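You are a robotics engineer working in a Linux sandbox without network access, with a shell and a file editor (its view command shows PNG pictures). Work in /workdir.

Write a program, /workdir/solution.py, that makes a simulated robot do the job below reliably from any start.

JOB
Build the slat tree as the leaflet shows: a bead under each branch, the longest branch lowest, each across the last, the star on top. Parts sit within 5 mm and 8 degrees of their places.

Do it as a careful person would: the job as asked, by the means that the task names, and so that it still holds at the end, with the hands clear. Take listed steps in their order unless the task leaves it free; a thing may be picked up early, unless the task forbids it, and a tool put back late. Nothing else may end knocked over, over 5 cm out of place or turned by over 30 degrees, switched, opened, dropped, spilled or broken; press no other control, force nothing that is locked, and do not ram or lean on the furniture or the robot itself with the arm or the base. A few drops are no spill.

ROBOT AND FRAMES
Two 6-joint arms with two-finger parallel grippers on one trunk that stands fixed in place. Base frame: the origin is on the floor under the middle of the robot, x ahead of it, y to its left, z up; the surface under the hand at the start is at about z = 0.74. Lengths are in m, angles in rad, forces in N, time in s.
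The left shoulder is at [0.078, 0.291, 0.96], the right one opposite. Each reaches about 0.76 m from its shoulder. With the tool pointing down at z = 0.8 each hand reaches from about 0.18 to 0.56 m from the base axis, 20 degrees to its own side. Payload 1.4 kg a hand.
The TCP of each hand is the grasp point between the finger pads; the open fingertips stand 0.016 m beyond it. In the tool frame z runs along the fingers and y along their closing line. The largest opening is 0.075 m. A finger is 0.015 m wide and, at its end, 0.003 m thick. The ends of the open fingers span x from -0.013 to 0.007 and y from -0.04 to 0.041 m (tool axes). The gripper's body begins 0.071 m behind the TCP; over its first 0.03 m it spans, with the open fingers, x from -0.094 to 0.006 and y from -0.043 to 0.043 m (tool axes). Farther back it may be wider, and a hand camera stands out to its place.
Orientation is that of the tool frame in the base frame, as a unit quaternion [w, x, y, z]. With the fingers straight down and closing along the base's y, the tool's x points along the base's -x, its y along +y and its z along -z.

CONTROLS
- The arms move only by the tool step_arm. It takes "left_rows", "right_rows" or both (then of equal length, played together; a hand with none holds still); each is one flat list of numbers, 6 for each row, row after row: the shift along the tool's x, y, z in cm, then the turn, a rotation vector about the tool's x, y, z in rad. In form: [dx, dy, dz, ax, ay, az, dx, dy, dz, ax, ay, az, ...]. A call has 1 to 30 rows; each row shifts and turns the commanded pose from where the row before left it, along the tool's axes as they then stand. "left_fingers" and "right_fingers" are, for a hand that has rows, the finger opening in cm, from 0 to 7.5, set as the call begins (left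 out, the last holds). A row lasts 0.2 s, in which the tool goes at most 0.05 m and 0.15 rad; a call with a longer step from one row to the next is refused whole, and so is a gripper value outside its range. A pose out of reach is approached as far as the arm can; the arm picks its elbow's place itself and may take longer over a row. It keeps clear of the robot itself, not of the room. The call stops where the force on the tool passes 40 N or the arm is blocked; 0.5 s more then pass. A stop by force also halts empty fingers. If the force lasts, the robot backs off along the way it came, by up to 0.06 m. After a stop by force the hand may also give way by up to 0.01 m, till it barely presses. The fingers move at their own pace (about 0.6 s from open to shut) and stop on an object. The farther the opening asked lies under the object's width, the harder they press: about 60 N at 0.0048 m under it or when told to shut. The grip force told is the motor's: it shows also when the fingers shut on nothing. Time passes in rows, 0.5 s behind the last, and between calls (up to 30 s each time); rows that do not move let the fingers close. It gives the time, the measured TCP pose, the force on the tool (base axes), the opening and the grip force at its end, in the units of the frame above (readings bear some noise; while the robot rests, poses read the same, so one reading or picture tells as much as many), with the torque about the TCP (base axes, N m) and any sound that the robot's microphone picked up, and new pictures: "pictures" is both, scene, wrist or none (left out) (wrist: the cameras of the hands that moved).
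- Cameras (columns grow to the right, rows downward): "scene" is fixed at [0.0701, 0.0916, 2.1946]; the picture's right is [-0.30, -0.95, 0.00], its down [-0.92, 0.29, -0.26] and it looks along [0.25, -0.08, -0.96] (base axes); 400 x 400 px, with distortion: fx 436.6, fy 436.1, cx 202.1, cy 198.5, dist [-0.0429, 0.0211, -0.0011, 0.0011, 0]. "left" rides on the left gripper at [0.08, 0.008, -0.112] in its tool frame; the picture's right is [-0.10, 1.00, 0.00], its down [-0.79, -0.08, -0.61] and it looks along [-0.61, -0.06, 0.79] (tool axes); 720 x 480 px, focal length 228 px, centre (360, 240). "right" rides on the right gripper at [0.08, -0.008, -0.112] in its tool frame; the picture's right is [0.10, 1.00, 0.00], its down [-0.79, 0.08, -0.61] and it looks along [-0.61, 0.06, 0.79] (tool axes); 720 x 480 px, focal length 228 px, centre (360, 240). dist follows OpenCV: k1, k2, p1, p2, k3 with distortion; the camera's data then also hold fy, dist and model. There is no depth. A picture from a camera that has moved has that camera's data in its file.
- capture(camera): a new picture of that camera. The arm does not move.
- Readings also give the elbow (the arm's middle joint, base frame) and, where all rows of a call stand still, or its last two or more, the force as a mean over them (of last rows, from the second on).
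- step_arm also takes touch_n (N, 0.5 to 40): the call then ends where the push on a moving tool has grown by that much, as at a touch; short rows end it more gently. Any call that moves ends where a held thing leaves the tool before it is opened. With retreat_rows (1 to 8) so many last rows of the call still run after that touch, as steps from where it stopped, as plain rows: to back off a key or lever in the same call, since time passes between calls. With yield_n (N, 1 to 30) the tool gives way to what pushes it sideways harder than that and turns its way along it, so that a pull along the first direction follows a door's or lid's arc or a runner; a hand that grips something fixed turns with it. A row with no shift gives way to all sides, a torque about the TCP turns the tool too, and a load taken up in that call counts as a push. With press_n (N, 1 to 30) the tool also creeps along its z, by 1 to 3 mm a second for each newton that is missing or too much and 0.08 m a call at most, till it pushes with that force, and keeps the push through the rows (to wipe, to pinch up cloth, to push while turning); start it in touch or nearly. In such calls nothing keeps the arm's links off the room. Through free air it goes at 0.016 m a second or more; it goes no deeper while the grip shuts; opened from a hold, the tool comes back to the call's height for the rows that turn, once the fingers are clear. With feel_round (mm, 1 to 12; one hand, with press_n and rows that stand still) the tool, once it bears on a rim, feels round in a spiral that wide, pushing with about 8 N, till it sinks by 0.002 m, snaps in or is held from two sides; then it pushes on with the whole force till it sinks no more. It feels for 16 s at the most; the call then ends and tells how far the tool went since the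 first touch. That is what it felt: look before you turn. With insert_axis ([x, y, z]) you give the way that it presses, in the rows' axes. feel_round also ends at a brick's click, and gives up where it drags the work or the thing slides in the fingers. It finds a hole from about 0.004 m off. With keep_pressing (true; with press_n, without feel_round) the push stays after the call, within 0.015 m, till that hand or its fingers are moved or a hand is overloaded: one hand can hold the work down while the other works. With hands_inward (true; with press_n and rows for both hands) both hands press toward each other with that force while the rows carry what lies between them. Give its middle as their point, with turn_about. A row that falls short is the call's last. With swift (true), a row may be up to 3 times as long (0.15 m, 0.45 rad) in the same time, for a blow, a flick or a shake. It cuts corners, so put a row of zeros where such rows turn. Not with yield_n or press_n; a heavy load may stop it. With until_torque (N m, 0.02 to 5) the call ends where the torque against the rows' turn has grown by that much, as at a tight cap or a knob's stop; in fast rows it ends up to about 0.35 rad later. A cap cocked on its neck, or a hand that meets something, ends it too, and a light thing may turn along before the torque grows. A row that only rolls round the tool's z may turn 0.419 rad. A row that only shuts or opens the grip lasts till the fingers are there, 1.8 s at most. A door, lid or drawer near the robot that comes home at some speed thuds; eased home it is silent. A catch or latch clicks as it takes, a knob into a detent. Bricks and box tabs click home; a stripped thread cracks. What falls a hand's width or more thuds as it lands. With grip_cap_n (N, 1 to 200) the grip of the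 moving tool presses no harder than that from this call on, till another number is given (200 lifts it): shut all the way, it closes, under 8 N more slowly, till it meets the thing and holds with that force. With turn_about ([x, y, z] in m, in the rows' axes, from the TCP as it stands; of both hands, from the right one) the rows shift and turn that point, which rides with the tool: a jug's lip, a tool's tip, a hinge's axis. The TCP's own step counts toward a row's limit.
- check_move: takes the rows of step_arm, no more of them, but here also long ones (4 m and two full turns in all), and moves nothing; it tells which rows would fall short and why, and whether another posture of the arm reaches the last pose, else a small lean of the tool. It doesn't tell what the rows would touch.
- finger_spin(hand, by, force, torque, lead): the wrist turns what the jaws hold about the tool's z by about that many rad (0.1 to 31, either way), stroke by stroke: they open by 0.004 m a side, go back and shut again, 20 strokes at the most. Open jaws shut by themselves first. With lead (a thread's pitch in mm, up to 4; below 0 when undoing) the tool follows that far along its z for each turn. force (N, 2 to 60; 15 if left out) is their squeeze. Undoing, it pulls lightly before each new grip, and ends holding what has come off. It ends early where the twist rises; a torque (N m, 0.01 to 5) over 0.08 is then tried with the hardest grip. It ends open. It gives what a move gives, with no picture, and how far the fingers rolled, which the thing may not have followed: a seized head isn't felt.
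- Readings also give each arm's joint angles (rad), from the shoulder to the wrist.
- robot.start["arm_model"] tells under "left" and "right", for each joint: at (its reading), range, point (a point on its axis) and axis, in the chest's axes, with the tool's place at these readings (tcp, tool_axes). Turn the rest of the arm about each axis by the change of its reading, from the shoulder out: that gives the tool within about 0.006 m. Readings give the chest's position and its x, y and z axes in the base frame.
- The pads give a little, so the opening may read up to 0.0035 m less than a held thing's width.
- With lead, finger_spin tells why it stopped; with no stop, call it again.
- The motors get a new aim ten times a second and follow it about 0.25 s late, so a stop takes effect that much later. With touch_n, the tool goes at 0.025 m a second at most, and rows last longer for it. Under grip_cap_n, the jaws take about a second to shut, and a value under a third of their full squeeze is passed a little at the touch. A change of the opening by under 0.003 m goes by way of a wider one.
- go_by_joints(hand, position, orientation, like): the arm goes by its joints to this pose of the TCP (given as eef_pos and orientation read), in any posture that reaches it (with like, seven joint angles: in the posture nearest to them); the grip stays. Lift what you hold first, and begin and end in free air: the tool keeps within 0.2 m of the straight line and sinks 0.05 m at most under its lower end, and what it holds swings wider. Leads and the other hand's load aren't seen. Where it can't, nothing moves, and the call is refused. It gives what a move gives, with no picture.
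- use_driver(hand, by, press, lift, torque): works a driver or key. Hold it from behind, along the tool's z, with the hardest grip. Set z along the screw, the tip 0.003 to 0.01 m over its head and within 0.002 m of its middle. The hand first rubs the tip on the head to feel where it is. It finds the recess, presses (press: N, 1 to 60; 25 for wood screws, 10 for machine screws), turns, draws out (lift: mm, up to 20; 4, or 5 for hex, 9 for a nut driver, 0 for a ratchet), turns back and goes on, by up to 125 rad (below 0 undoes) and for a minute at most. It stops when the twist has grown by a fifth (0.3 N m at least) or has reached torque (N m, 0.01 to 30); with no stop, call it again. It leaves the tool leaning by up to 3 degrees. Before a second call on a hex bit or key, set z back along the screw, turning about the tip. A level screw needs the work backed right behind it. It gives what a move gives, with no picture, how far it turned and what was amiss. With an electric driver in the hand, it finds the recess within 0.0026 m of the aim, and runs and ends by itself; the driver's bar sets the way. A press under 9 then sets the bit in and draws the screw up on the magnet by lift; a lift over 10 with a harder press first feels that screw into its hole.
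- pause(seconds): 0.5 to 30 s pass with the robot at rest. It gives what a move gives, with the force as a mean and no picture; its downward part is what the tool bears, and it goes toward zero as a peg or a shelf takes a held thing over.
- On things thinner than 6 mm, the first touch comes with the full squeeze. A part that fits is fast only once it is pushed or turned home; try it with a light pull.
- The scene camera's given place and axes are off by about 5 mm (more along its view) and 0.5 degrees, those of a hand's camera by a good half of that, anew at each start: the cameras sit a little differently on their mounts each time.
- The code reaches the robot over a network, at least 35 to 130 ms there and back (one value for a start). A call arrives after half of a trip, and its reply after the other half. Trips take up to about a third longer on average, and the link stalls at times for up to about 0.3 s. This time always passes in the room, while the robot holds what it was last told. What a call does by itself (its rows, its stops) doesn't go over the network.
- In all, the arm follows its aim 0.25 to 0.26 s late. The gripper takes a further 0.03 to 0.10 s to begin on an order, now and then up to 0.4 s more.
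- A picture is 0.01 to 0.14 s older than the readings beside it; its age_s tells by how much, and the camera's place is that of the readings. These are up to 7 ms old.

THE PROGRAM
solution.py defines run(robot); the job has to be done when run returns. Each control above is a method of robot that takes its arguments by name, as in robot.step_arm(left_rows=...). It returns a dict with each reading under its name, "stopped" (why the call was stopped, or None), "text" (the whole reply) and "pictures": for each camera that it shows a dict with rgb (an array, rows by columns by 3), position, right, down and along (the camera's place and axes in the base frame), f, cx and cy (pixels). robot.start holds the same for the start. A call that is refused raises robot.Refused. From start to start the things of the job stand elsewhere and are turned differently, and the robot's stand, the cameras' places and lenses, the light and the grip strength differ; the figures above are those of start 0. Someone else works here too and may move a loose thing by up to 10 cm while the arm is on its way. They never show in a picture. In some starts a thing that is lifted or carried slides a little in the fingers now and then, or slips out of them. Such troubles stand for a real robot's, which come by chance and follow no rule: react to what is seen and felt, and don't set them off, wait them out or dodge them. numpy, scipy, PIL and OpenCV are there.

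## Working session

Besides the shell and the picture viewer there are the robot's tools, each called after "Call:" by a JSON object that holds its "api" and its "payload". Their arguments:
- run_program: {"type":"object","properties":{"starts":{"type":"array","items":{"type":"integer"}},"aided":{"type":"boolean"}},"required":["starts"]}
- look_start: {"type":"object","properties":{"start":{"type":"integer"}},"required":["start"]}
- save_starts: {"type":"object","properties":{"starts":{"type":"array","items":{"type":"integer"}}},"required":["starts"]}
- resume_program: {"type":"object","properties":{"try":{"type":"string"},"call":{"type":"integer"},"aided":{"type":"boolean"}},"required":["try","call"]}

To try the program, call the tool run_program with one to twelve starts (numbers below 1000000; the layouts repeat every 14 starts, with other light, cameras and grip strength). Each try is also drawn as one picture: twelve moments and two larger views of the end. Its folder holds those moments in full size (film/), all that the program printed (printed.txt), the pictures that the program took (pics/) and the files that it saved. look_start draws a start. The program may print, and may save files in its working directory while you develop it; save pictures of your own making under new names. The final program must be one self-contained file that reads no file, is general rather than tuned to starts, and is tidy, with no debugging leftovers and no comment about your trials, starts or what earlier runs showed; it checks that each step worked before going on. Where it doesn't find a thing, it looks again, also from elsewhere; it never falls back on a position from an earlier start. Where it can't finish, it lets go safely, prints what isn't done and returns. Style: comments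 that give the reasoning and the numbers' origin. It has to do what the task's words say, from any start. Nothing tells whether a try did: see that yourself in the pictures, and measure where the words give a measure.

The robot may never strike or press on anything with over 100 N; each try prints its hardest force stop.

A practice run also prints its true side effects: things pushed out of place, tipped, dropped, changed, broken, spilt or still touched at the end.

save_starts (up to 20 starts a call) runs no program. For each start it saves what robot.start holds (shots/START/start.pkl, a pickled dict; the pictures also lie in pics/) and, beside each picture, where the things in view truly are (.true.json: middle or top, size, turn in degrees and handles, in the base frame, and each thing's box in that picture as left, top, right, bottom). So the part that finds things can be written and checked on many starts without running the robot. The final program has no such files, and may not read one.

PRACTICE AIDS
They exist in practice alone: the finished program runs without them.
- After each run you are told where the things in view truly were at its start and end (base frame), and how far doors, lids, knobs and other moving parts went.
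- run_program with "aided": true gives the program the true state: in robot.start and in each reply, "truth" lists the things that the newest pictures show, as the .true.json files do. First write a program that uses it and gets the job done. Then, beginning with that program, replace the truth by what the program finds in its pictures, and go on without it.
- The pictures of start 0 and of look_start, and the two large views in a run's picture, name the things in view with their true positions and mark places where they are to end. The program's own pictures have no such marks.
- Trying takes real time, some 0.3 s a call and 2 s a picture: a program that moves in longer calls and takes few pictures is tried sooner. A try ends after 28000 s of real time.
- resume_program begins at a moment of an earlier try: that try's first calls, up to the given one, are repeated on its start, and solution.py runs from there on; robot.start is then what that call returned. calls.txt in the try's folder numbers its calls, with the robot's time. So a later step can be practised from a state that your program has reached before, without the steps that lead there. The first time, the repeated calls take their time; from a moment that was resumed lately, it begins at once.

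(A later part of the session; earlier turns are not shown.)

```bash
cd /workdir; cat src/h_build.py
```

```text
# ---------------------------------------------------------------- building

ENTRY = 0.012  # three times the trunk's taper: by then a part is on, or plainly held up
MAX_STEPS, MAX_MISHAPS = 120, 20
# Where to look for a thing that is missing: beside the robot's shelf first, which the survey sees worst.
LOOKOUTS = [(x, side * y) for x in (0.17, 0.45, 0.68) for y in (0.52, 0.3, 0.08) for side in (-1, 1)]


class Builder(Rig):
    def __init__(self, robot):
        super().__init__(robot)
        self.tree = []  # the stand and what is mounted on it, from below
        self.cleared = []  # parts that were taken out of another's way

    def seat(self):
        """Where the next part of the leaflet goes."""
        shape, stand = KIT[len(self.tree)], self.tree[0]
        if shape is TRUNK:
            return Seat(stand, shape, (STAND_HEIGHT + TRUNK_LENGTH) / 2 - STAND_DEPTH, STAND_DEPTH, [0])
        trunk, stack = self.tree[1], self.tree[2:]
        foot = STAND_DEPTH - TRUNK_LENGTH / 2 + sum(part.shape.height for part in stack)
        turns = [yaw_of(part.guess) for part in stack if part.shape is not BEAD]
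        if shape is BEAD:
            turns = [0]
        elif shape is STAR:  # the leaflet shows it in line with the longest branch
            turns = turns[:1]
        else:
            turns = [turns[-1] + math.pi / 2] if turns else [0, math.pi / 2]
        return Seat(trunk, shape, foot + shape.height / 2, TRUNK_LENGTH / 2 - foot, turns)

    # Looking

    def inspect(self, arm, points, distance, slope, *left_out):
        """A view of these points from a good place, as a list: empty where this arm has none."""
        hiders = [piece for thing in self.scene.things if thing not in left_out for piece in thing.pieces()]
        for tool in islice(self.viewpoints(arm, points, hiders, self.room(), distance, slope), 0, 4, 3):
            with suppress(Mishap):
                self.arrive(arm, [tool], OPEN)
                return self.look(arm)
        return []

    def nearest_arms(self, xy):
        return sorted((arm for arm in self.arms if not arm.held), key=lambda arm: norm(arm.foot[:2] - xy))

    def looks_at(self, points, distance, slope, *left_out):
        """Views of these points, as they are asked for: from where both hands are, then from nearer by each free one."""
        yield self.look(*sorted(self.arms, key=lambda arm: norm(arm.tool[:3, 3] - points.mean(0))))
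        for arm in self.nearest_arms(points.mean(0)[:2]):
            yield self.inspect(arm, points, distance, slope, *left_out)

    def search(self, count, places=()):
        """Look till so many parts are known: from both sides at the likely places, then all over the table."""
        looks = [(arm, xy) for xy in places for arm in self.nearest_arms(xy)]
        for arm, xy in looks + [(self.nearest_arms(xy)[0], xy) for xy in LOOKOUTS]:
            if len(self.scene.parts) < min(count, len(KIT)):
                spot = circle(0.02, TABLE_Z + 0.02, 6) + [*xy, 0]
                for view in self.inspect(arm, spot, 0.28, 55 * DEG, *self.scene.parts):
                    self.scene.notice(view, self.tree)
                    SHOW('search', [view], [], [])

    def lose(self, part, xy):
        self.scene.parts.remove(part)
        self.scene.lost_at.append(xy)

    def see_stand(self):
        """The stand's turn shows only in its small hole, so that is measured from near."""
        for stand in self.tree:
            hole = apply(stand.T, STAND.rims[1][0])
            views = first(self.inspect(arm, hole, 0.2, 65 * DEG, stand) for arm in self.nearest_arms(stand.xy))
            LOG('stand before', yaw_of(stand.T) / DEG)
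            self.scene.best_turn(stand, views or [])
            SHOW('stand', views, [stand], []) if views else 0

    def see_loose(self, arm, part):
        """Measure a part anew, right before the hand goes down to it."""
        view = self.look(arm)[0]
        marks = match([view], [part], self.scene.things, [part.loosen(0.003, 0.05, 0.0005)], (8, 4, 2, 2))
        SHOW('before', [view], [part], marks)
        self.scene.lay(part)
        if not borne_out(marks, part):
            self.lose(part, part.xy)
            raise Mishap(f"the {part.shape.name} is no longer where it was")

    def see_held(self, arm):
        """Measure how a part sits in the fingers. If it has slid far, other first guesses are tried."""
        view, part = self.look(arm)[0], arm.held
        if not arm.holds():
            arm.held = None
            self.lose(part, arm.tool[:2, 3])
            raise Mishap(f"the {part.shape.name} has slipped out")
        results, before = [], part.local
        for x, z, turn in sorted(product((0, -0.007, 0.007), (0, -0.007, 0.007), (0, -0.3, 0.3)), key=np.count_nonzero):
            part.expect(pose(rot_y(turn), PAD + [x, 0, z]) @ pose(p=-PAD) @ before).loosen(0.004, 0.1, 0.003, 0.1)
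            marks = match([view], [part], [], [part], (10, 6, 3, 2, 2))
            results.append((agreement(marks, part)[0] - 0.05 * np.count_nonzero([x, z, turn]), part.local))
            if results[-1][0] > 0.6:
                break
        score, local = max(results, key=lambda result: result[0])
        tilt = 0.02 if part.shape is BEAD else 0.05  # a bead's outline tells little about its tilt
        part.expect(local if score > 0.45 else before).loosen(0.003, tilt, 0.003, tilt)
        SHOW('held', [view], [part], marks)
        LOG('in hand', len(results), (local[:3, 3] - before[:3, 3]) * 1e3, rotvec(local[:3, :3] @ before[:3, :3].T) / DEG)
        return score > 0.45

    def fit_tree(self, views, *more):
        """Measure the tree, which wobbles and slides a little at each touch, as the first view sees it."""
        stand, *others = parts = [*self.tree, *more]
        free = views[1:] + [self.scene.lay(stand).loosen(0.004, 0.02, 0.0007, 0.003), *others]
        marks = match(views, parts, self.scene.things, free, (8, 4, 2, 2))
        SHOW('tree', views, self.tree[:2] + list(more), marks) if views else 0
        return marks

    def find_tree(self):
        """Look for a tree that is not where it was; tells whether it is found."""
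        stand, before = self.tree[0], self.tree[0].T
        for views in self.looks_at(circle(0.05, TABLE_Z + 0.08, 6) + [*stand.xy, 0], 0.32, 45 * DEG, *self.tree):
            if views:
                stand.expect(seek_tree(views, self.tree))
                marks = self.fit_tree(views)
                if agreement(marks, self.tree[:2][-1])[0] > 0.45:
                    return True
                stand.expect(before)
        return False

    def see_top(self):
        """Whether the part that was mounted last is seen on its seat."""
        part = self.tree[-1]
        for views in self.looks_at(apply(part.T, part.shape.corners), 0.25, 20 * DEG, *self.tree):
            if borne_out(self.fit_tree(views), part) and norm((part.local - part.guess)[:3, 3]) < 0.005:
                return True
            part.expect(part.guess, part.spread)
        return False

    # Handling

    def take(self, plan):
        _, part, grip, _ = plan
        arm, opening = grip.arm, grip.opening(part.T, self.room(part))
        self.arrive(arm, grip.approach(part.T), opening)
        self.see_loose(arm, part)
        high, over, tool = grip.approach(part.T)
        try:
            self.glide(arm, over, tool)
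            self.settle(arm, tool)
            self.grip(arm, SHUT)
            LOG('width', arm.now.opening, grip.width)
            if not -0.006 < arm.now.opening - grip.width < 0.001:  # the pads give by up to 3.5 mm
                raise arm.mishap(tool, f"missed the {part.shape.name}")
            part.attach(Estimate().expect(arm.tool))
            arm.held, arm.width = part, grip.width
        finally:
            if not arm.held:
                self.lose(part, part.xy)
                self.release(arm, opening)
            self.glide(arm, over, high)

    def put(self, plan):
        _, part, grip, goal = plan
        arm, opening = grip.arm, grip.opening(goal, self.room())
        self.arrive(arm, grip.approach(goal))
        self.see_held(arm)
        grip.local = part.local
        high, over, tool = grip.approach(goal)
        try:
            self.glide(arm, over, tool)
            self.settle(arm, tool)
            self.release(arm, opening)
            part.parent = None
            self.scene.lay(part.expect(arm.tool @ grip.local))
        finally:
            self.glide(arm, over, high)

    def push(self, plan):
        """Drag or swing a part with the shut fingertips; where it has got to is looked for afterward."""
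        _, part, tip, way = plan
        arm, last = tip.arm, (way[-1] - way[-2])[:3, 3]
        self.arrive(arm, [perch(tip.tool(T)) for T in way], SHUT)
        self.see_loose(arm, part)
        # Aimed 2.5 mm too low, the tip presses with some 4 N. Its play in a hole and the arm's give take 6 mm of the way.
        way = [part.T, *way[1:], shifted(way[-1], 0.006 * last / norm(last))]
        hover, tools = raised(tip.tool(part.T), HOVER), [raised(tip.tool(T), part.T[2, 3] - T[2, 3] - 0.0025) for T in way]
        self.lose(part, way[-1][:2, 3])
        try:
            self.glide(arm, hover)
            self.settle(arm, hover)
            self.glide(arm, tools[0], pace=0.1)
            LOG('tip down', (arm.tool - tools[0])[:3, 3] * 1e3, arm.now.force)
            self.glide(arm, *tools[1:], pace=0.12)
            LOG('pulled', (arm.tool - tools[-1])[:3, 3] * 1e3, arm.now.force, 'goal', way[-2][:3, 3] * 1e3, yaw_of(way[-2]) / DEG)
        finally:
            self.glide(arm, raised(arm.tool, HOVER), perch(arm.tool))

    def watch(self, plan, seat, drop):
        """Post the other hand's camera where it sees part and trunk meet, across the carrying hand's view."""
        _, part, grip, local = plan
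        arm, watcher = grip.arm, self.other(grip.arm)
        way = [grip.tool(seat.pose(local, above)) for above in (seat.slide + HOVER, seat.slide + ARRIVAL, (seat.slide + drop) / 2, drop)]
        swept = [piece for tool in way + [backed(way[-1], RETREAT)] for piece in arm.pieces(arm.motors_for(tool)[0])]
        mouth = seat.pose(local, seat.slide - part.shape.height / 2)[:3, 3]
        points = mouth + np.outer(np.linspace(0, 0.06, 7) if part.shape is TRUNK else np.linspace(-0.008, 0.006, 7), UP)
        hiders = hand_pieces(way[0], grip.width) + [piece for f in self.scene.fixtures for piece in f.pieces()]
        room = Room([t for t in self.scene.things if t is not part], swept + arm.pieces())
        for tool in self.viewpoints(watcher, points, hiders, room, 0.22, 25 * DEG):
            if abs(tool[:3, 1] @ way[0][:3, 1]) < 0.8:
                return self.travel(watcher, tool, OPEN)
        LOG('NO WATCH')
        return self.rest(watcher)

    def measure(self, plan, seat, above):
        """How far the held part's lower end is off its way, so far above the seat: shift, and turn in rad."""
        _, part, grip, local = plan
        for again in (False, True):
            if again and not self.see_held(grip.arm):
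                raise Mishap(f"the {part.shape.name} can't be seen in the fingers")
            marks = self.fit_tree(self.look(grip.arm, self.other(grip.arm)), part)
            if agreement(marks, part)[0] > 0.5:
                break
        if above > seat.slide and max(agreement(marks, p)[0] for p in (seat.base, self.tree[-1])) < 0.3:
            self.find_tree()
            raise Mishap(f"the {seat.base.shape.name} is no longer where it was")
        grip.local, goal = part.local, seat.pose(local, above)
        low = -np.sign(goal[2, 2]) * part.shape.height / 2 * UP
        shift, turn = apply(part.T, low) - apply(goal, low), rotvec(part.T[:3, :3] @ goal[:3, :3].T)
        LOG('off', above - seat.slide, shift * 1e3, turn / DEG, grip.arm.now.force)
        return shift, norm(turn[:2] if part.shape is BEAD else turn)

    def enter(self, plan, seat):
        """Line the part up by both cameras and feed its first bit; tells whether it went on."""
        _, part, grip, local = plan
        # The taper takes up 2.8 mm. Friction leaves a random 1 to 2 mm of each correction, so
        # the demand is eased from one correction to the next.
        for within in np.linspace(0.0012, 0.0024, 7):
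            self.glide(grip.arm, grip.tool(seat.pose(local, seat.slide + HOVER)))
            shift, turn = self.measure(plan, seat, seat.slide + HOVER)
            if norm(shift[:2]) < within and turn < 2 * DEG:
                break
            self.correct(grip.arm, shift)
        self.glide(grip.arm, grip.tool(seat.pose(local, seat.slide - ENTRY)), pace=0.08)
        shift, turn = self.measure(plan, seat, seat.slide - ENTRY)
        return norm(shift[:2]) < 0.006 and shift[2] < ENTRY - 0.005 and turn < 8 * DEG

    def right_trunk(self, plan, seat):
        """Its play lets the trunk's top lean by up to 7 mm. Set upright by the star, it stays so by the stack's friction."""
        arm = plan.grip.arm
        for again in range(5):
            lean = TRUNK_LENGTH * seat.base.T[:3, 2] * [1, 1, 0]
            LOG('lean', lean * 1e3)
            if norm(lean) < 0.0015:
                break
            self.correct(arm, lean * bool(again))
            self.glide(arm, shifted(plan.grip.tool(seat.pose(plan.goal, seat.slide - ENTRY)), -lean))
            self.measure(plan, seat, seat.slide - ENTRY)

    def lower(self, plan, seat, drop):
        """Bring a part that has entered to where it is let go, 35 mm at a time, unless it binds."""
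        _, part, grip, local = plan
        if part.shape is BEAD:  # held lightly, it follows the trunk instead of binding on it
            self.grip(grip.arm, SHUT, 4)
        if part.shape is STAR:
            self.right_trunk(plan, seat)
        start, end = seat.slide - ENTRY, drop - 0.004 * (part.shape in (TRUNK, STAR))  # these are pressed home with some 5 N
        for above in np.linspace(start, end, 2 + int(abs(start - end) / 0.035))[1:]:
            tool = grip.tool(seat.pose(local, above))
            self.glide(grip.arm, tool, pace=0.2)
            LOG('down', above, (grip.arm.tool - tool)[:3, 3] * 1e3, grip.arm.now.force, grip.arm.now.opening)
            if grip.arm.tool[2, 3] > tool[2, 3] + 0.008:
                break

    def mount(self, plan, seat):
        _, part, grip, local = plan
        arm, drop = grip.arm, seat.recall(seat.drop, grip, local)
        self.watch(plan, seat, drop)
        self.travel(arm, grip.tool(seat.pose(local, seat.slide + ARRIVAL)))
        self.measure(plan, seat, seat.slide + ARRIVAL)
        entered = False
        try:
            entered = self.enter(plan, seat)
            if entered:
                self.lower(plan, seat, drop)
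        except Mishap as mishap:
            print(f"{part.shape.name}: {mishap}")
        if arm.holds() and not entered:
            self.glide(arm, raised(arm.tool, HOVER + 0.003), grip.tool(seat.pose(local, seat.slide + ARRIVAL)), pace=0.1)
            raise Mishap(f"the {part.shape.name} did not go on")
        self.release(arm, grip.width + RELEASE)
        self.tree.append(seat.fill(part, local))
        self.glide(arm, backed(arm.tool, RETREAT))
        # What was seen to be on the trunk can't have left it, so it is enough that the tree still stands.
        if not (self.see_top() or (entered and self.find_tree())):
            self.lose(self.tree.pop(), seat.base.xy)
            raise Mishap(f"the {part.shape.name} is not on its seat")

    # The job

    def step(self):
        """Do the next thing that the leaflet's next part needs."""
        for arm in self.arms:
            if arm.held:
                return self.deliver(arm, self.seat())
        places, self.scene.lost_at = self.scene.lost_at, []
        self.search(len(self.scene.parts) + len(places), places)
        seat = self.seat()
        parts = sorted((p for p in self.scene.all(seat.shape) if p not in self.tree), key=lambda p: norm(p.xy - seat.base.xy))
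        if not parts:
            self.scene.lost_at.append(seat.base.xy)
            raise Mishap(f"no {seat.shape.name} is to be seen")
        plan = cheapest(plan_mount(self, p, p.T, seat) for p in parts) or first(plan_shift(self, p, p.T, seat) for p in parts)
        if plan:
            LOG('take', plan.part.shape.name, plan.grip.arm.name, lean_of(plan.grip.tool(plan.part.T)) / DEG, plan.cost)
            return self.take(plan)
        plan = first(planner(self, p) for planner in (plan_drag, plan_turn) for p in parts)
        if plan:
            LOG('push', plan.part.shape.name, plan.grip.arm.name)
            return self.push(plan)
        plan = first(plan_shift(self, p, p.T, None) for p in self.neighbours(parts[0]))
        self.lose(parts[0], parts[0].xy)
        if not plan:
            raise Mishap(f"no hand gets at the {seat.shape.name}")
        LOG('clear', plan.part.shape.name)
        self.cleared.append(plan.part)
        return self.take(plan)

    def neighbours(self, part):
        """The loose parts that may hem this one in and have not been put aside yet, nearest first."""
        near = [p for p in self.scene.parts if p not in [part, *self.tree, *self.cleared] and norm(p.xy - part.xy) < 0.25]
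        return sorted(near, key=lambda p: norm(p.xy - part.xy))

    def deliver(self, arm, seat):
        """Mount what a hand holds, or put it down: for a better grip, or because its turn has not come."""
        part, seen = arm.held, self.see_held(arm)
        grip, due = Grip(arm, part.shape, part.local, arm.width), part.shape is seat.shape
        plan = due and seen and plan_mount(self, part, part.T, seat, grip)
        if plan:
            LOG('mount', part.shape.name, plan.cost)
            return self.mount(plan, seat)
        plan = (due and plan_shift(self, part, part.T, seat, grip)) or plan_shift(self, part, part.T, None, grip)
        if not plan:
            raise Mishap(f"there is no place to put the {part.shape.name} down")
        LOG('put', part.shape.name, plan.cost)
        return self.put(plan)

    def build(self):
        self.survey()
        self.search(len(KIT))
        self.tree, mishaps = self.scene.all(STAND), 0
        self.see_stand()
        for _ in range(MAX_STEPS):
            if 0 < len(self.tree) < len(KIT) and mishaps < MAX_MISHAPS:
                try:
                    self.step()
                except (Mishap, self.robot.Refused) as mishap:
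                    print(f"Trying again: {mishap}")
                    LOG('MISHAP', mishap)
                    mishaps += 1

    def finish(self):
        """Put down what is still held and take both hands clear."""
        for arm in sorted(self.arms, key=lambda arm: not arm.held):
            try:
                if arm.holds():
                    part = arm.held
                    plan = plan_shift(self, part, part.T, None, Grip(arm, part.shape, part.local, arm.width))
                    if plan:
                        self.put(plan)
                self.rest(arm)
            except (Mishap, self.robot.Refused) as mishap:
                print(f"The {arm.name} arm stays where it is: {mishap}")


def run(robot):
    builder = Builder(robot)
    try:
        builder.build()
    except Exception as error:  # whatever it is, the hands still have to let go and get clear
        print(f"Giving up: {error!r}")
        LOG(__import__('traceback').format_exc())
    builder.finish()
    left = [shape.name for shape in KIT[len(builder.tree):]]
    print("Not mounted: " + ", ".join(left) if left else "The tree is built.")
```

```bash
cd /workdir; cat src/e_scene.py; cat src/d_see.py
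```

```text
# ---------------------------------------------------------------- the table

def wall(a, b, thickness, height):
    return Solid(*(box((x - thickness / 2, x + thickness / 2), (y - thickness / 2, y + thickness / 2), (0, height))
                   for x, y, _ in (a, b)))


def ring(corners):
    return list(zip(corners, np.roll(corners, -1, axis=0)))


def dotted(corners, count):
    return np.vstack([np.linspace(a, b, count, endpoint=False) for a, b in ring(corners)]).round(5)


def tray_corners(grow, z):
    return np.c_[np.add(TRAY_HALF, grow) * [[1, 1], [-1, 1], [-1, -1], [1, -1]], [z] * 4]


# A tray's rim is 4 mm thick, and its place is known to 1 mm. It shows edges from its inner
# foot to its outer top; 5 mm beyond these, the tray's floor and the table are plain.
TRAY = Shape("tray", [wall(a, b, 0.006, TRAY_RIM) for a, b in ring(tray_corners(0, 0))])
TRAY_EDGES, TRAY_PLAIN = (np.vstack([dotted(tray_corners(*line), 12) for line in lines])
                          for lines in (((-0.0055, 0.004), (0.001, 0.014)), ((-0.0105, 0.004), (0.006, 0.016))))
# The leaflet's board is 0.42 m wide and 0.265 m high and leans back on an easel.
BOARD_CORNERS = np.array([[0, 0.21, 0], [0.153, 0.21, 0.265], [0.153, -0.21, 0.265], [0, -0.21, 0]])
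BOARD = Shape("leaflet", [Solid(BOARD_CORNERS, BOARD_CORNERS * [0, 1, 0] + [0.193, 0, 0])])
CELL = 0.003  # of the plan views
PLAN = np.dstack(np.meshgrid(np.arange(0.05, 1.05, CELL), np.arange(-0.8, 0.8, CELL)))


class EdgeMap:
    """Finds the grey fixtures: only where their edges truly are do all pictures have edges."""

    def __init__(self, views):
        self.edges = {}
        for view in views:
            light = np.log(cv2.GaussianBlur(view.maps[..., 0], (0, 0), 1.0) + 10)
            self.edges[view] = np.where(view.cover(view.robot(), 3), np.nan, ramp(np.hypot(*np.gradient(light)), 0.015, 0.08))

    def at(self, points):
        """The pictures' mean edge strength at a table of points; nearer views count more."""
        total, weights = 0, 3.0
        for view, edges in self.edges.items():
            values = cv2.remap(edges, np.float32(view.project(points)), None, cv2.INTER_LINEAR, borderValue=math.nan)
            weight = np.isfinite(values) / (((points - view.eye) ** 2).sum(2) + 0.05)
            total, weights = total + weight * np.nan_to_num(values), weights + weight
        return np.float32(total / weights)

    def sharpen(self, tray):
        """A tray's best pose within 9 mm and 1.5 degrees of this one."""
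        poses = [tray @ pose(rot_z(turn * DEG / 2), [x / 1000, y / 1000, 0])
                 for x, y, turn in product(range(-9, 10), range(-9, 10), range(-3, 4))]
        edges, plain = (self.at(np.array([apply(T, points) for T in poses])) for points in (TRAY_EDGES, TRAY_PLAIN))
        return poses[(edges - plain).mean(1).argmax()]

    def find(self, points, yaws, count):
        """The best poses on the table for points on a thing's edges."""
        pad, (rows, columns) = 100, PLAN.shape[:2]
        levels = {z: np.pad(self.at(np.insert(PLAN, 2, TABLE_Z + z, axis=2)), pad) for z in set(points[:, 2])}
        best, best_yaw = np.zeros((rows, columns)), np.zeros((rows, columns))
        for yaw in yaws:
            cells = pad + np.round(points @ rot_z(yaw).T / CELL).astype(int)
            score = sum(levels[z][j:j + rows, i:i + columns] for (i, j, _), z in zip(cells, points[:, 2])) / len(points)
            best_yaw[score > best] = yaw
            best = np.maximum(best, score)
        found = []
        while len(found) < count and best.max() > 0.3:
            at = np.unravel_index(best.argmax(), best.shape)
            found.append(pose(rot_z(best_yaw[at]), [*PLAN[at], TABLE_Z]))
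            best[np.linalg.norm(PLAN - PLAN[at], axis=2) < 0.26] = 0
        return found


def seek_tree(views, tree):
    """The stand's pose, within 12 cm and 20 degrees of the last, that puts the tree's parts on their colours."""
    def scores(turn):
        move, total = stand @ pose(rot_z(turn)) @ inv(stand), 0
        for view, part in product(views, tree):
            dots = part.shape.dots
            points = apply(move @ part.T, 0.85 * dots[::1 + len(dots) // 40]) + shifts[:, None]
            colours = cv2.remap(view.maps, np.float32(view.project(points)), None, cv2.INTER_LINEAR)
            total = total + likeness(part.shape.kind, colours).mean(1)
        return total

    stand, turns = tree[0].T, np.arange(-20, 21, 10) * DEG
    shifts = box(np.arange(-0.12, 0.12, 0.003), np.arange(-0.12, 0.12, 0.003), [0])
    table = np.array([scores(turn) - 0.1 * abs(turn) for turn in turns])
    turn, shift = np.unravel_index(table.argmax(), table.shape)
    return shifted(stand @ pose(rot_z(turns[turn])), shifts[shift])


class Scene:
    """What is known of the things on the table."""

    def __init__(self):
        self.parts, self.trays, self.fixtures, self.area = [], [], [], None
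        self.lost_at = []  # places where parts went out of sight

    @property
    def things(self):
        return self.parts + self.fixtures

    def all(self, shape):
        return [part for part in self.parts if part.shape is shape]

    def missing(self):
        return [shape for shape in dict.fromkeys(KIT) if len(self.all(shape)) < KIT.count(shape)]

    def chart(self, views, arms):
        """Find the things and both arms' errors together, from views in many postures."""
        for reach in (10, 5, 3, 2):
            fingers = [trace_fingers(view, reach) for view in views[:6]]
            fit(fingers, arms + views)
        # At first, two views may show a thing 10 cm apart. So the things that can't be mixed
        # up come first, and the beads last, when the arms are nearly calibrated.
        self.gather(views, arms, fingers, [STAND, TRUNK, STAR], 0.15)
        self.gather(views, arms, fingers, [STAND, TRUNK, STAR] + BRANCHES, 0.06)
        for part in self.gather(views, arms, fingers, KIT, 0.02):
            self.admit(part, views)
        for reach in (3, 2):
            self.refine(views, arms, fingers, reach, 0.003)
        edges = EdgeMap(views)
        self.trays = edges.find(TRAY_EDGES, np.arange(-90, 90) * DEG, 2)
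        self.refine(views, arms, fingers, 2, 0.0004)
        self.trays = [edges.sharpen(T) for T in self.trays]
        self.fixtures = [Part(TRAY, T) for T in self.trays]
        self.fixtures += [Part(BOARD, T) for T in edges.find(dotted(BOARD_CORNERS, 6), np.arange(-60, 61) * DEG, 1)]
        self.area = hull_of(np.vstack([apply(thing.T, thing.shape.corners)[:, :2] for thing in self.things]))
        self.fixtures.append(Part(CHEST, np.eye(4)))

    def gather(self, views, arms, fingers, shapes, gate):
        """Take sightings within a gate for one part, and fit the arms to that; gives the best borne out parts first."""
        spots = {}
        for score, new, view in sorted(((*seen, view) for view in views for seen in sightings(view, shapes)),
                                       key=lambda sighting: -sighting[0]):
            pixel = view.project(new.T[:3, 3])
            near = [p for p in spots if p.shape is new.shape and norm(p.xy - new.xy) < gate]
            part = min(near, key=lambda p: norm(p.xy - new.xy)) if near else self.lay(new).loosen(0.1, 0, 0.003)
            spots.setdefault(part, []).append((score, view, np.array([pixel, pixel])))
        for noise in (15, 6, 2.5, 1):
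            marks = [(score, Marks(view, part, np.zeros((2, 3)), pixels, np.eye(2), noise))
                     for part, seen in spots.items() for score, view, pixels in seen]
            fit(fingers + [m for _, m in marks], arms + views + list(spots))
        return sorted(spots, key=lambda part: -sum((score - 0.5) * m.hits().sum() for score, m in marks if m.thing is part))

    def best_turn(self, part, views):
        """Fit a loose part, stand and star from several turns; gives how well its outline and its hole agree."""
        results, T = [], part.T
        for turn in np.arange(0, part.shape.period - 0.01, 22.5 * DEG) if part.shape in (STAND, STAR) else [0]:
            part.expect(pose(rot_z(turn) @ T[:3, :3], T[:3, 3])).loosen(0.005, 0.3, 0.003)
            marks = match(views, [part], self.things, [part], (4, 3, 2, 2))
            hole = [m for m in marks if m.kind == "dark"]
            results.append((agreement(marks, part)[0], agreement(hole, part)[0], part.T))
        score, hole, T = max(results, key=lambda result: result[0] + result[1])
        part.expect(T)
        return score, hole

    def admit(self, part, views):
        """Add a part if the kit lacks it and the views bear it out."""
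        if part.shape in self.missing() and all(norm(p.T[:3, 3] - part.T[:3, 3]) > 0.02 for p in self.parts):
            score, hole = self.best_turn(part, views)
            if score > 0.5 and (hole > 0.5 or part.shape is not BEAD):  # a ball is no bead
                self.parts.append(part)

    def notice(self, view, tree):
        """Forget loose parts that are plainly gone from a view, and add missing ones that it shows."""
        for part in [p for p in self.parts if p not in tree and not p.parent and norm(p.T[:3, 3] - view.eye) < 0.4]:
            score, size = agreement(trace(view, part, self.things, 3), part)
            if score < 0.08 and size > 15:
                LOG('GONE', part.shape.name, part.xy, score, size)
                self.parts.remove(part)
        for score, part in sorted(sightings(view, self.missing(), self.parts, True), key=lambda sighting: -sighting[0]):
            if self.on_table(part.xy, -0.15):
                self.admit(self.lay(part), [view])
                LOG('sighted', part.shape.name, score, part in self.parts, part.T[:3, 3] * 1e3, yaw_of(part.T) / DEG, part.T[2, :3])

    def refine(self, views, arms, fingers, reach, rise):
        marks = [m for view in views for part in self.parts for m in trace(view, part, self.things, reach)]
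        fit(fingers + marks, arms + views + [self.lay(part).loosen(0.02, 0.3, rise) for part in self.parts], 4)

    def on_table(self, xy, margin=0.02):
        """Between the things that lay there at first, there surely is table."""
        return cv2.pointPolygonTest(self.area, tuple(map(float, xy)), True) > margin

    def floor(self, xy, shape):
        """The height of what a part of this shape lies on at this place."""
        for stand in self.all(STAND):
            if shape is not STAND and norm(xy - stand.xy) < STAND_RADIUS:
                return stand.T[2, 3] + STAND_HEIGHT / 2
        if not self.trays:
            return TABLE_Z + TRAY_FLOOR / 2
        on_tray = any((abs(apply(inv(tray), np.r_[xy, 0])[:2]) < TRAY_HALF).all() for tray in self.trays)
        return TABLE_Z + TRAY_FLOOR * on_tray

    def lay(self, part):
        """Put a part's pose level on the floor, in the way of lying that is nearest to it."""
        R = part.T[:3, :3]
        rest = min(range(len(part.shape.rests)), key=lambda k: norm(R[2] - part.shape.rests[k][0][2]))
        yaw = yaw_of(R @ part.shape.rests[rest][0].T)
        return part.expect(lying(part.shape, rest, yaw, part.xy, self.floor(part.xy, part.shape)))


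# ---------------------------------------------------------------- seeing

VIEW_SPREAD = np.repeat([0.15 * DEG, 0.0006], 3)  # what the calibrated arm model leaves open
EDGE_NOISE = 0.4  # px
UNUSUAL = 0.1  # by how much better a fallen part has to fit its picture than one that lies as usual


def tint(rgb):
    """log(R/G) and log(G/B): they tell colours apart however bright the light is."""
    logs = np.log(cv2.GaussianBlur(rgb.astype(np.float32), (0, 0), 0.6) + 4)
    return logs[..., :2] - logs[..., 1:]


def likeness(kind, maps):
    """From 0 to 1, how well pixels have a kind of part's colour.

    Against the grey table the tints are: branch -0.17, 0.28; bead 0.15, 0.25;
    stand 0.22, 0.33; trunk and bark 0.19, 0.16; star 0.24, 0.85.
    """
    red, yellow = maps[..., 1], maps[..., 2]
    if kind == "branch":
        return ramp(-red, 0.03, 0.13) * ramp(yellow, 0, 0.1)
    if kind == "star":
        return ramp(yellow, 0.3, 0.6) * ramp(red, 0.03, 0.1)
    if kind == "trunk":
        return ramp(red, 0.04, 0.15) * ramp(red - 0.62 * yellow, -0.02, 0.04)
    return ramp(red + 0.3 * yellow, 0.06, 0.18) * ramp(red - 0.36 * yellow, -0.01, 0.02)


def hull_of(pixels):
    return cv2.convexHull(np.float32(pixels))[:, 0]


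def summit(curves, at):
    """The places of the curves' peaks near these indices, between the samples."""
    at = at.clip(1, curves.shape[1] - 2)
    a, b, c = (curves[np.arange(len(at)), at + k] for k in (-1, 0, 1))
    return at + np.clip(0.5 * (a - c) / np.minimum(a - 2 * b + c, -1e-6), -1, 1)


def unhidden(eye, points, pieces):
    """Which of these points lie behind none of the pieces."""
    seen = np.ones(len(points), bool)
    if len(points) and pieces:
        rays = points - eye
        rays /= np.linalg.norm(rays, axis=1)[:, None]
        middles = np.array([apply(T, solid.middle) for solid, T in pieces]) - eye
        miss = (middles ** 2).sum(1) - (middles @ rays.T).max(1).clip(0) ** 2
        for (solid, T), squared in zip(pieces, miss):
            if squared < (solid.radius + 0.003) ** 2:
                back = inv(T)
                seen &= ~solid.hides(apply(back, eye), apply(back, points), 0.0012)
    return seen


class View(Estimate):
    """A hand camera's picture. Its pose T is that of the tool when it was taken."""

    def __init__(self, arm, picture, other):
        self.arm, self.posture = arm, arm.now
        self.f, self.centre = picture["f"], np.array([picture["cx"], picture["cy"]]) - 0.5
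        rgb = picture["rgb"]
        self.size = np.array(rgb.shape[1::-1])
        self.expect(np.eye(4), VIEW_SPREAD)
        self.other_arm = other.pieces(load=False)
        tints = tint(rgb)
        if arm.white is None:  # the camera's colour cast, from the table's brighter half
            u, v = self.pixels_of(box(np.arange(0.3, 0.7, 0.01), np.arange(-0.4, 0.4, 0.01), [TABLE_Z])).T
            light = rgb[v, u].max(1)
            arm.white = np.median(tints[v, u][(light > np.percentile(light[light < 235], 30)) & (light < 235)], 0)
        self.maps = np.dstack([rgb @ np.float32([0.299, 0.587, 0.114]), tints - arm.white])

    def update(self):
        super().update()
        self.tool = self.arm.true_tool(self.posture) @ self.local
        self.camera = self.tool @ self.arm.mount
        self.eye = self.camera[:3, 3]

    @property
    def T(self):
        return self.tool

    def levers(self):
        return {self: twists(self.T) * self.spread, self.arm: self.arm_levers}

    @cached_property
    def arm_levers(self):
        return self.arm.levers(self.posture)

    def camera_levers(self):
        seat = twists(self.camera) * ERROR_SPREAD[-1]
        return {**self.levers(), self.arm: np.hstack([self.arm_levers[:, :-6], seat])}

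    def ahead(self, points):
        return (points - self.eye) @ self.camera[:3, :3]

    def project(self, points):
        Q = self.ahead(points)
        return Q[..., :2] / np.maximum(Q[..., 2:], 1e-3) * self.f + self.centre

    def frames(self, pixels, border=4):
        return ((pixels > border) & (pixels < self.size - 1 - border)).all(-1)

    def pixels_of(self, points):
        pixels = self.project(points)
        return pixels[self.frames(pixels)].round().astype(int)

    def drop(self, pixels, z):
        """Where the pixels' rays meet the level z (far away for rays that rise)."""
        rays = np.c_[(np.atleast_2d(pixels) - self.centre) / self.f, np.ones(np.size(pixels) // 2)] @ self.camera[:3, :3].T
        return self.eye + rays * (self.eye[2] - z) / np.maximum(-rays[:, 2:], 1e-3)

    def robot(self):
        return hand_pieces(self.T, self.posture.opening, camera=False) + self.other_arm

    def cover(self, pieces, grow):
        """A mask of the pixels that the pieces cover, grown by so many pixels."""
        mask = np.zeros(self.maps.shape[:2], np.uint8)
        for solid, T in pieces:
            points = apply(T, np.vstack([solid.corners, solid.dots]))
            points = points[self.ahead(points)[:, 2] > 0.005]
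            if len(points):
                cv2.fillConvexPoly(mask, np.int32(hull_of(self.project(points)).round()), 1)
        return cv2.dilate(mask, np.ones((2 * grow + 1,) * 2)) > 0

    def along(self, corners, gap=2.5):
        """Points every few pixels on the corners' outline, and its outward normals in the picture."""
        depth, pixels = self.ahead(corners)[:, 2], self.project(corners)
        if depth.min() < 0.01:
            return np.zeros((0, 3)), np.zeros((0, 2))
        a = cv2.convexHull(np.float32(pixels), returnPoints=False)[:, 0]
        b = np.roll(a, -1)
        sides = pixels[b] - pixels[a]
        lengths = np.linalg.norm(sides, axis=1) + 1e-9
        ends = np.cumsum(lengths)
        spots = np.arange(gap / 2, ends[-1], max(gap, ends[-1] / 400))
        k = np.searchsorted(ends, spots)
        a, b, share = a[k], b[k], 1 - (ends[k] - spots) / lengths[k]
        share = share * depth[a] / (share * depth[a] + (1 - share) * depth[b])
        points = corners[a] + (corners[b] - corners[a]) * share[:, None]
        inside = self.frames(self.project(points))
        return points[inside], (sides[k, ::-1] * [1, -1] / lengths[k, None])[inside]

    def edges(self, kind, pixels, normals, reach):
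        """Search along the normals for a part's edge; gives the edge's pixels and where there was one.

        Colour tells which edge is the part's, but is blurred; brightness then tells its exact place.
        """
        steps = np.arange(-reach - 3, reach + 3.1, 0.5)
        lines = pixels[:, None] + normals[:, None] * steps[:, None]
        profiles = sum(cv2.remap(self.maps, np.float32(lines + normals[:, None, ::-1] * [side, -side]), None,
                                 cv2.INTER_CUBIC, borderMode=cv2.BORDER_REPLICATE) for side in (-1, 0, 1)) / 3
        steps, each = steps[6:-6], np.arange(len(pixels))
        slope = profiles[:, 7:-5, 0] - profiles[:, 5:-7, 0]
        if kind in ("dark", "light"):
            slope = slope if kind == "dark" else -slope
            best = slope.argmax(1)
            found = (slope[each, best] > 8) & (best > 0) & (best < len(steps) - 1)
            place = summit(slope, best)
        else:
            total = np.cumsum(likeness(kind, profiles), axis=1)
            fall = (total[:, 5:-7] - total[:, :-12] - total[:, 11:-1] + total[:, 6:-6]) / 5
            rough = (fall - 0.1 * abs(steps) / reach).argmax(1)
            found, slope = fall[each, rough] > 0.35, abs(slope)
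            # Before a thing of its own colour, a step of a sixth in brightness has to do; grain stays under that.
            alike = (total[:, 5:-7] - total[:, :-12] > 3) & (total[:, 11:-1] - total[:, 6:-6] > 3)
            contrast = alike * slope / (profiles[:, 6:-6, 0] + 20) * (1 - 0.3 * abs(steps) / reach)
            rough, found = np.where(found, rough, contrast.argmax(1)), found | (contrast.max(1) > 0.08)
            best = (slope * np.exp(-0.5 * ((steps - steps[rough, None]) / 1.3) ** 2)).argmax(1)
            place = np.where(slope[each, best] > 5, summit(slope, best), summit(fall, rough))
        return pixels + normals * (steps[0] + 0.5 * place)[:, None], found


class Marks:
    """Points of a thing (its own axes) and the pixels where a view shows them.

    Only the miss along each normal counts. Neighbours on an outline err alike, so
    many of them weigh little more than a few.
    """

    def __init__(self, view, thing, points, pixels, normals, noise, sought=np.zeros((0, 3)), circular=False, kind=None):
        self.view, self.thing, self.points, self.pixels, self.normals = view, thing, points, pixels, normals
        self.noise, self.sought, self.circular, self.kind = noise, sought, circular, kind
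        self.weight = (1 + len(points) / 10) ** -0.7 / noise ** 2

    def misses(self):
        return ((self.view.project(apply(self.thing.T, self.points)) - self.pixels) * self.normals).sum(1)

    def hits(self):
        return np.exp(-0.5 * self.misses() ** 2)

    def equations(self):
        """Normal equations for a small motion of the thing against the camera; far misses weigh little."""
        view, misses, T = self.view, self.misses(), self.thing.T
        points = apply(T, self.points)
        Q = view.ahead(points)
        pull = np.c_[self.normals, -(self.normals * Q[:, :2]).sum(1) / Q[:, 2]] * view.f / Q[:, 2:]
        pull = pull @ view.camera[:3, :3].T
        J = np.c_[np.cross(points, pull), pull, misses]
        if self.circular:  # a circle tells nothing about a turn round its axis
            J[:, :3] -= np.outer(J[:, :6] @ twists(T)[:, 2], T[:3, 2])
        weights = self.weight / (1 + (misses / (2 * self.noise)) ** 2)
        common = weights @ J  # blur moves all of an outline in or out: that much tells nothing
        both = (J.T * weights) @ J - np.outer(common, common) / (weights.sum() + EDGE_NOISE ** -2)
        return both[:6, :6], both[:6, 6]


def agreement(marks, thing, beyond=0.0):
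    """The share of a thing's visible outline that the pictures bear out, and that outline's size.

    With beyond, only what lies farther than that from its middle counts.
    """
    mine = [m for m in marks if m.thing is thing]
    sought = sum((np.linalg.norm(m.sought, axis=1) > beyond).sum() for m in mine)
    return sum(m.hits() @ (np.linalg.norm(m.points, axis=1) > beyond) for m in mine) / max(sought, 1), sought


def borne_out(marks, part):
    """Whether a part is where it should be: then it shows 0.5 to 0.9 of its outline, else under 0.2.

    A slat that has moved along itself still shows its sides, so its ends must show too.
    """
    ends, size = agreement(marks, part, abs(part.shape.corners).max() - BRANCH_POINT)
    return agreement(marks, part)[0] > 0.3 and (ends > 0.25 or size < 8)


def fit(marks, free, rounds=3):
    """Gauss-Newton: change the free estimates (arms before views) till the marks agree."""
    ends = np.cumsum([len(e.x) for e in free])
    columns = {e: np.arange(end - len(e.x), end) for e, end in zip(free, ends)}
    for _ in range(rounds):
        H, g = np.eye(ends[-1]), np.concatenate([e.x for e in free])
        for m in marks:
            levers = m.thing.levers()
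            for e, lever in m.view.camera_levers().items():
                levers[e] = levers.get(e, 0) - lever
            used = [e for e in levers if e in columns]
            if used and len(m.points):
                A, b = m.equations()
                L, at = np.hstack([levers[e] for e in used]), np.concatenate([columns[e] for e in used])
                H[np.ix_(at, at)] += L.T @ A @ L
                g[at] += L.T @ b
        step = np.linalg.solve(H, g)
        for e in free:
            e.x = e.x - step[columns[e]]
            e.update()


def trace(view, part, scene, reach):
    """Marks on a part's outline and rims, sought within so many pixels of where it should be."""
    T, shape = part.T, part.shape
    if not view.frames(view.project(apply(T, shape.dots))).any():
        return []
    eye = apply(inv(T), view.eye)
    hiders = view.robot() + [piece for p in scene if p is not part for piece in p.pieces()]
    lines = [(solid.corners, shape.kind) for solid in shape.solids]
    flattened = view.f * (abs(eye[2]) - shape.height / 2) / (eye @ eye)  # px for 1 m on its top face
    lines += [(rim * [1, 1, np.sign(eye[2])], kind) for rim, kind in shape.rims if np.ptp(rim[:, 0]) * flattened > 3.5]
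    marks = []
    for corners, kind in lines:
        points, normals = view.along(apply(T, corners))
        seen, own = unhidden(view.eye, points, hiders), apply(inv(T), points)
        for solid in shape.solids:
            if kind == shape.kind and solid.corners is not corners:
                seen &= ~solid.hides(eye, 2 * own - eye, 0.0002)
        if seen.any():
            pixels, found = view.edges(kind, view.project(points[seen]), normals[seen],
                                       reach if kind == shape.kind else min(reach, 3))
            rough = 0.001 * view.f / norm(eye) * (shape is STAND and kind != "dark")  # the bark is uneven
            marks.append(Marks(view, part, own[seen][found], pixels[found], normals[seen][found],
                               max(EDGE_NOISE, reach / 5, rough), own[seen], len(corners) >= 16, kind))
    return marks


def trace_fingers(view, reach):
    """Marks on the black fingers' outline: they tell how the camera sits on the hand."""
    spans = ((0.1, 0.85, 10), (0.2, 0.9, 8), (0.4, 0.6, 3), (0.3, 0.7, 3), (0.1, 1, 14))
    line = FINGER_LINE + [0, view.posture.opening / 2, 0]
    points, ways = (np.array(column) for column in zip(
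        *((a + (b - a) * share, b - a) for a, b, span in zip(line, line[1:], spans) for share in np.linspace(*span))))
    points, ways = np.vstack([points, points * [1, -1, 1]]), np.vstack([ways, ways * [-1, 1, -1]])
    pixels = view.project(apply(view.T, points))
    normals = (view.project(apply(view.T, points + ways / 100)) - pixels)[:, ::-1] * [-1, 1]
    normals /= np.linalg.norm(normals, axis=1)[:, None]
    pixels, found = view.edges("dark", pixels, normals, reach)
    return Marks(view, view, points[found], pixels[found], normals[found], max(EDGE_NOISE, reach / 5))


def match(views, parts, scene, free, reaches):
    """Trace the parts and fit, seeking more narrowly each time; gives the last marks."""
    for reach in reaches:
        marks = [m for view in views for part in parts for m in trace(view, part, scene, reach)]
        fit(marks, free, 2)
    return marks


def lying(shape, rest, yaw, xy, floor):
    """The pose of a part that lies in one of its ways, its length along yaw."""
    turn, height = shape.rests[rest]
    return pose(rot_z(yaw) @ turn, [*xy, floor + height])


def guesses(view, outline, shapes, fallen):
    """For a blob's outline: the shapes and poses that could show so, each with its overlap."""
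    floor = TABLE_Z + TRAY_FLOOR / 2
    xy, (length, width), angle = cv2.minAreaRect(np.float32(view.drop(outline, floor + 0.007)[:, :2]))
    yaw, area = (angle + 90 * (width > length)) * DEG, cv2.contourArea(outline)
    if norm(xy - view.eye[:2]) > min(0.55, 3.5 * (view.eye[2] - floor)):
        return
    for shape in shapes:
        for rest in range(len(shape.rests) if fallen else 1):
            turns = 12 if shape is STAR or (shape is BEAD and rest) else 1
            for turn in np.arange(turns) * math.pi * (1 + rest) / turns:
                T = lying(shape, rest, yaw + turn, xy, floor)
                for _ in range(2):
                    model = hull_of(view.project(apply(T, shape.corners)))
                    if not 0.4 < cv2.contourArea(model) / area < 2.5:
                        break
                    spots = [view.drop(o, T[2, 3]) for o in (outline, model)]
                    T = shifted(T, np.subtract(*((s.min(0) + s.max(0)) / 2 for s in spots)))
                else:
                    model = hull_of(view.project(apply(T, shape.corners)))
                    common = cv2.intersectConvexConvex(outline, model)[0]
                    yield common / (area + cv2.contourArea(model) - common), rest, Part(shape, T)


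def sightings(view, shapes, known=(), fallen=False):
    """Parts of these shapes that lie in plain view, other than the known ones, with their scores."""
    blind = view.cover(view.robot(), 2)
    taken = view.cover([piece for p in known for piece in p.pieces()], 2)
    seen = []
    for kind in sorted({shape.kind for shape in shapes}):
        mask = np.uint8((likeness(kind, view.maps) > 0.5) & (view.maps[..., 0] > 12) & ~taken)
        mask = cv2.morphologyEx(mask, cv2.MORPH_OPEN, cv2.getStructuringElement(cv2.MORPH_CROSS, (3, 3)))
        for contour in cv2.findContours(mask, cv2.RETR_EXTERNAL, cv2.CHAIN_APPROX_NONE)[0]:
            contour = contour[:, 0]
            if cv2.contourArea(contour) < 25 or not view.frames(contour, 1).all() or blind[tuple(contour.T[::-1])].any():
                continue
            outline = hull_of(np.vstack([contour + d for d in ((0.5, 0), (-0.5, 0), (0, 0.5), (0, -0.5))]))
            options = guesses(view, outline, {shape for shape in shapes if shape.kind == kind}, fallen)
            scored = []
            for overlap, rest, part in sorted(options, key=lambda option: UNUSUAL * option[1] - option[0])[:4]:
                if overlap > 0.55:
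                    marks = match([view], [part], known, [part.loosen(0.005, 0.15, 0.004, 0.05)], (4, 3, 2))
                    scored.append((agreement(marks, part)[0] - UNUSUAL * rest, part))
            seen += sorted((s for s in scored if s[0] > 0.55), key=lambda s: -s[0])[:1]
    return seen
```

```bash
cd /workdir; ls runs/ | tail -8; ls runs/020_start16 | head -60
```

```text
017_start22
017_start25
018_start16
019_start16
020_start16
020_start19
020_start20
020_start22
calls.txt
film
film.png
log.pkl
log.txt
pics
printed.txt
show_0028_search.jpg
show_0030_search.jpg
show_0032_search.jpg
show_0034_search.jpg
show_0036_search.jpg
show_0038_search.jpg
show_0040_search.jpg
show_0042_search.jpg
show_0044_search.jpg
show_0046_search.jpg
show_0048_search.jpg
show_0050_search.jpg
show_0053_stand.jpg
show_0056_before.jpg
show_0061_held.jpg
show_0065_tree.jpg
show_0067_tree.jpg
show_0069_tree.jpg
show_0073_tree.jpg
show_0080_before.jpg
show_0084_held.jpg
show_0089_held.jpg
show_0098_before.jpg
show_0103_held.jpg
show_0109_tree.jpg
show_0111_tree.jpg
show_0113_tree.jpg
show_0115_tree.jpg
show_0117_tree.jpg
show_0119_tree.jpg
show_0123_tree.jpg
show_0130_before.jpg
show_0134_held.jpg
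show_0141_tree.jpg
show_0143_tree.jpg
show_0145_tree.jpg
show_0147_tree.jpg
show_0151_tree.jpg
show_0156_before.jpg
show_0162_held.jpg
show_0166_tree.jpg
show_0168_tree.jpg
show_0170_tree.jpg
show_0172_tree.jpg
show_0174_tree.jpg
show_0178_tree.jpg
show_0181_before.jpg
show_0185_held.jpg
show_0190_tree.jpg
show_0192_tree.jpg
show_0194_tree.jpg
show_0196_tree.jpg
show_0200_tree.jpg
```

```bash
cd /workdir; cat mm.py; python3 mm.py v1.png 2 1 - runs/020_start16/show_0028_search.jpg runs/020_start16/show_0032_search.jpg; head -30 runs/020_start16/log.txt; ls shots/16 shots/16/pics
```

```text
import sys,cv2,numpy as np
# usage: mm.py out cols scale crop(x0,y0,x1,y1|-) files...   (rotates wrist pictures by 180)
out,cols,sc,crop=sys.argv[1],int(sys.argv[2]),float(sys.argv[3]),sys.argv[4]
ims=[]
for f in sys.argv[5:]:
    im=cv2.imread(f)
    if im.shape[1]==720: im=im[::-1,::-1]
    if crop!='-':
        x0,y0,x1,y1=map(int,crop.split(','));im=im[y0:y1,x0:x1]
    im=cv2.resize(im,None,fx=sc,fy=sc,interpolation=cv2.INTER_CUBIC if sc>1 else cv2.INTER_AREA)
    cv2.putText(im,f.split('/')[-1],(3,12),0,0.45,(0,255,255),1)
    ims.append(im)
H=max(i.shape[0] for i in ims);W=max(i.shape[1] for i in ims)
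ims=[cv2.copyMakeBorder(i,0,H-i.shape[0],0,W-i.shape[1],0) for i in ims]
while len(ims)%cols: ims.append(ims[0]*0)
cv2.imwrite(out,np.vstack([np.hstack(ims[i:i+cols]) for i in range(0,len(ims),cols)]))
[28 24s] search 
[30 24s] search 
[32 24s] search 
[34 25s] sighted bead 0.643 False [ 641.55 -178.27  753.5 ] -136.3918 [0. 1. 0.]
[34 25s] sighted bead 0.6081 False [ 586.9  -188.16  753.5 ] -128.757 [0. 1. 0.]
[34 25s] search 
[36 25s] search 
[38 25s] sighted star 0.8222 True [ 612.06 -353.45  768.61] 36.7997 [0. 0. 1.]
[38 25s] sighted bead 0.6986 False [ 577.29 -109.23  753.5 ] 69.7098 [0. 1. 0.]
[38 25s] sighted bead 0.6447 False [ 636.39 -199.75  753.5 ] -164.2942 [0. 1. 0.]
[38 25s] sighted bead 0.5719 False [ 583.95 -192.78  753.5 ] -138.4977 [0. 1. 0.]
[38 25s] sighted bead 0.5613 False [ 636.95 -165.23  753.5 ] 19.8408 [0. 1. 0.]
[38 25s] search 
[40 26s] search 
[42 26s] search 
[44 26s] sighted bead 0.7512 False [ 576.14 -137.    753.86] 131.3179 [0. 1. 0.]
[44 26s] search 
[46 26s] search 
[48 26s] search 
[50 26s] search 
[53 27s] stand before 91.1988
[53 27s] stand stand 0.00/0 d[-2.   0.1  4. ] tilt 0.0/0 yaw 91.5/-90 z0.758
[53 27s] take trunk right -28.0 0.7259
[56 27s] before trunk 0.88/242 d[ 1.1 -0.2  0.4] tilt 90.0/90 yaw 0.3/-90 z0.749
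[57 27s] settle [-2.09  0.74 -0.03] [-5.6  0.1  1.8]
[58 27s] settle [ 0.79  0.79 -0.53] [-5.8  0.   2.5]
[59 27s] width 0.009 0.01
[61 27s] held trunk 0.88/176 d[-0.2  0.6  0.2] tilt 89.6/91 yaw -13.2/-90 z0.788
[61 27s] in hand 1 [ 0.75 -0.93  0.33] [-0.05 -0.85  0.09]
[61 27s] mount trunk 0.4192
shots/16:
pics
start.pkl

shots/16/pics:
000_left.json
000_left.png
000_left.true.json
000_right.json
000_right.png
000_right.true.json
000_scene.json
000_scene.png
000_scene.true.json
```

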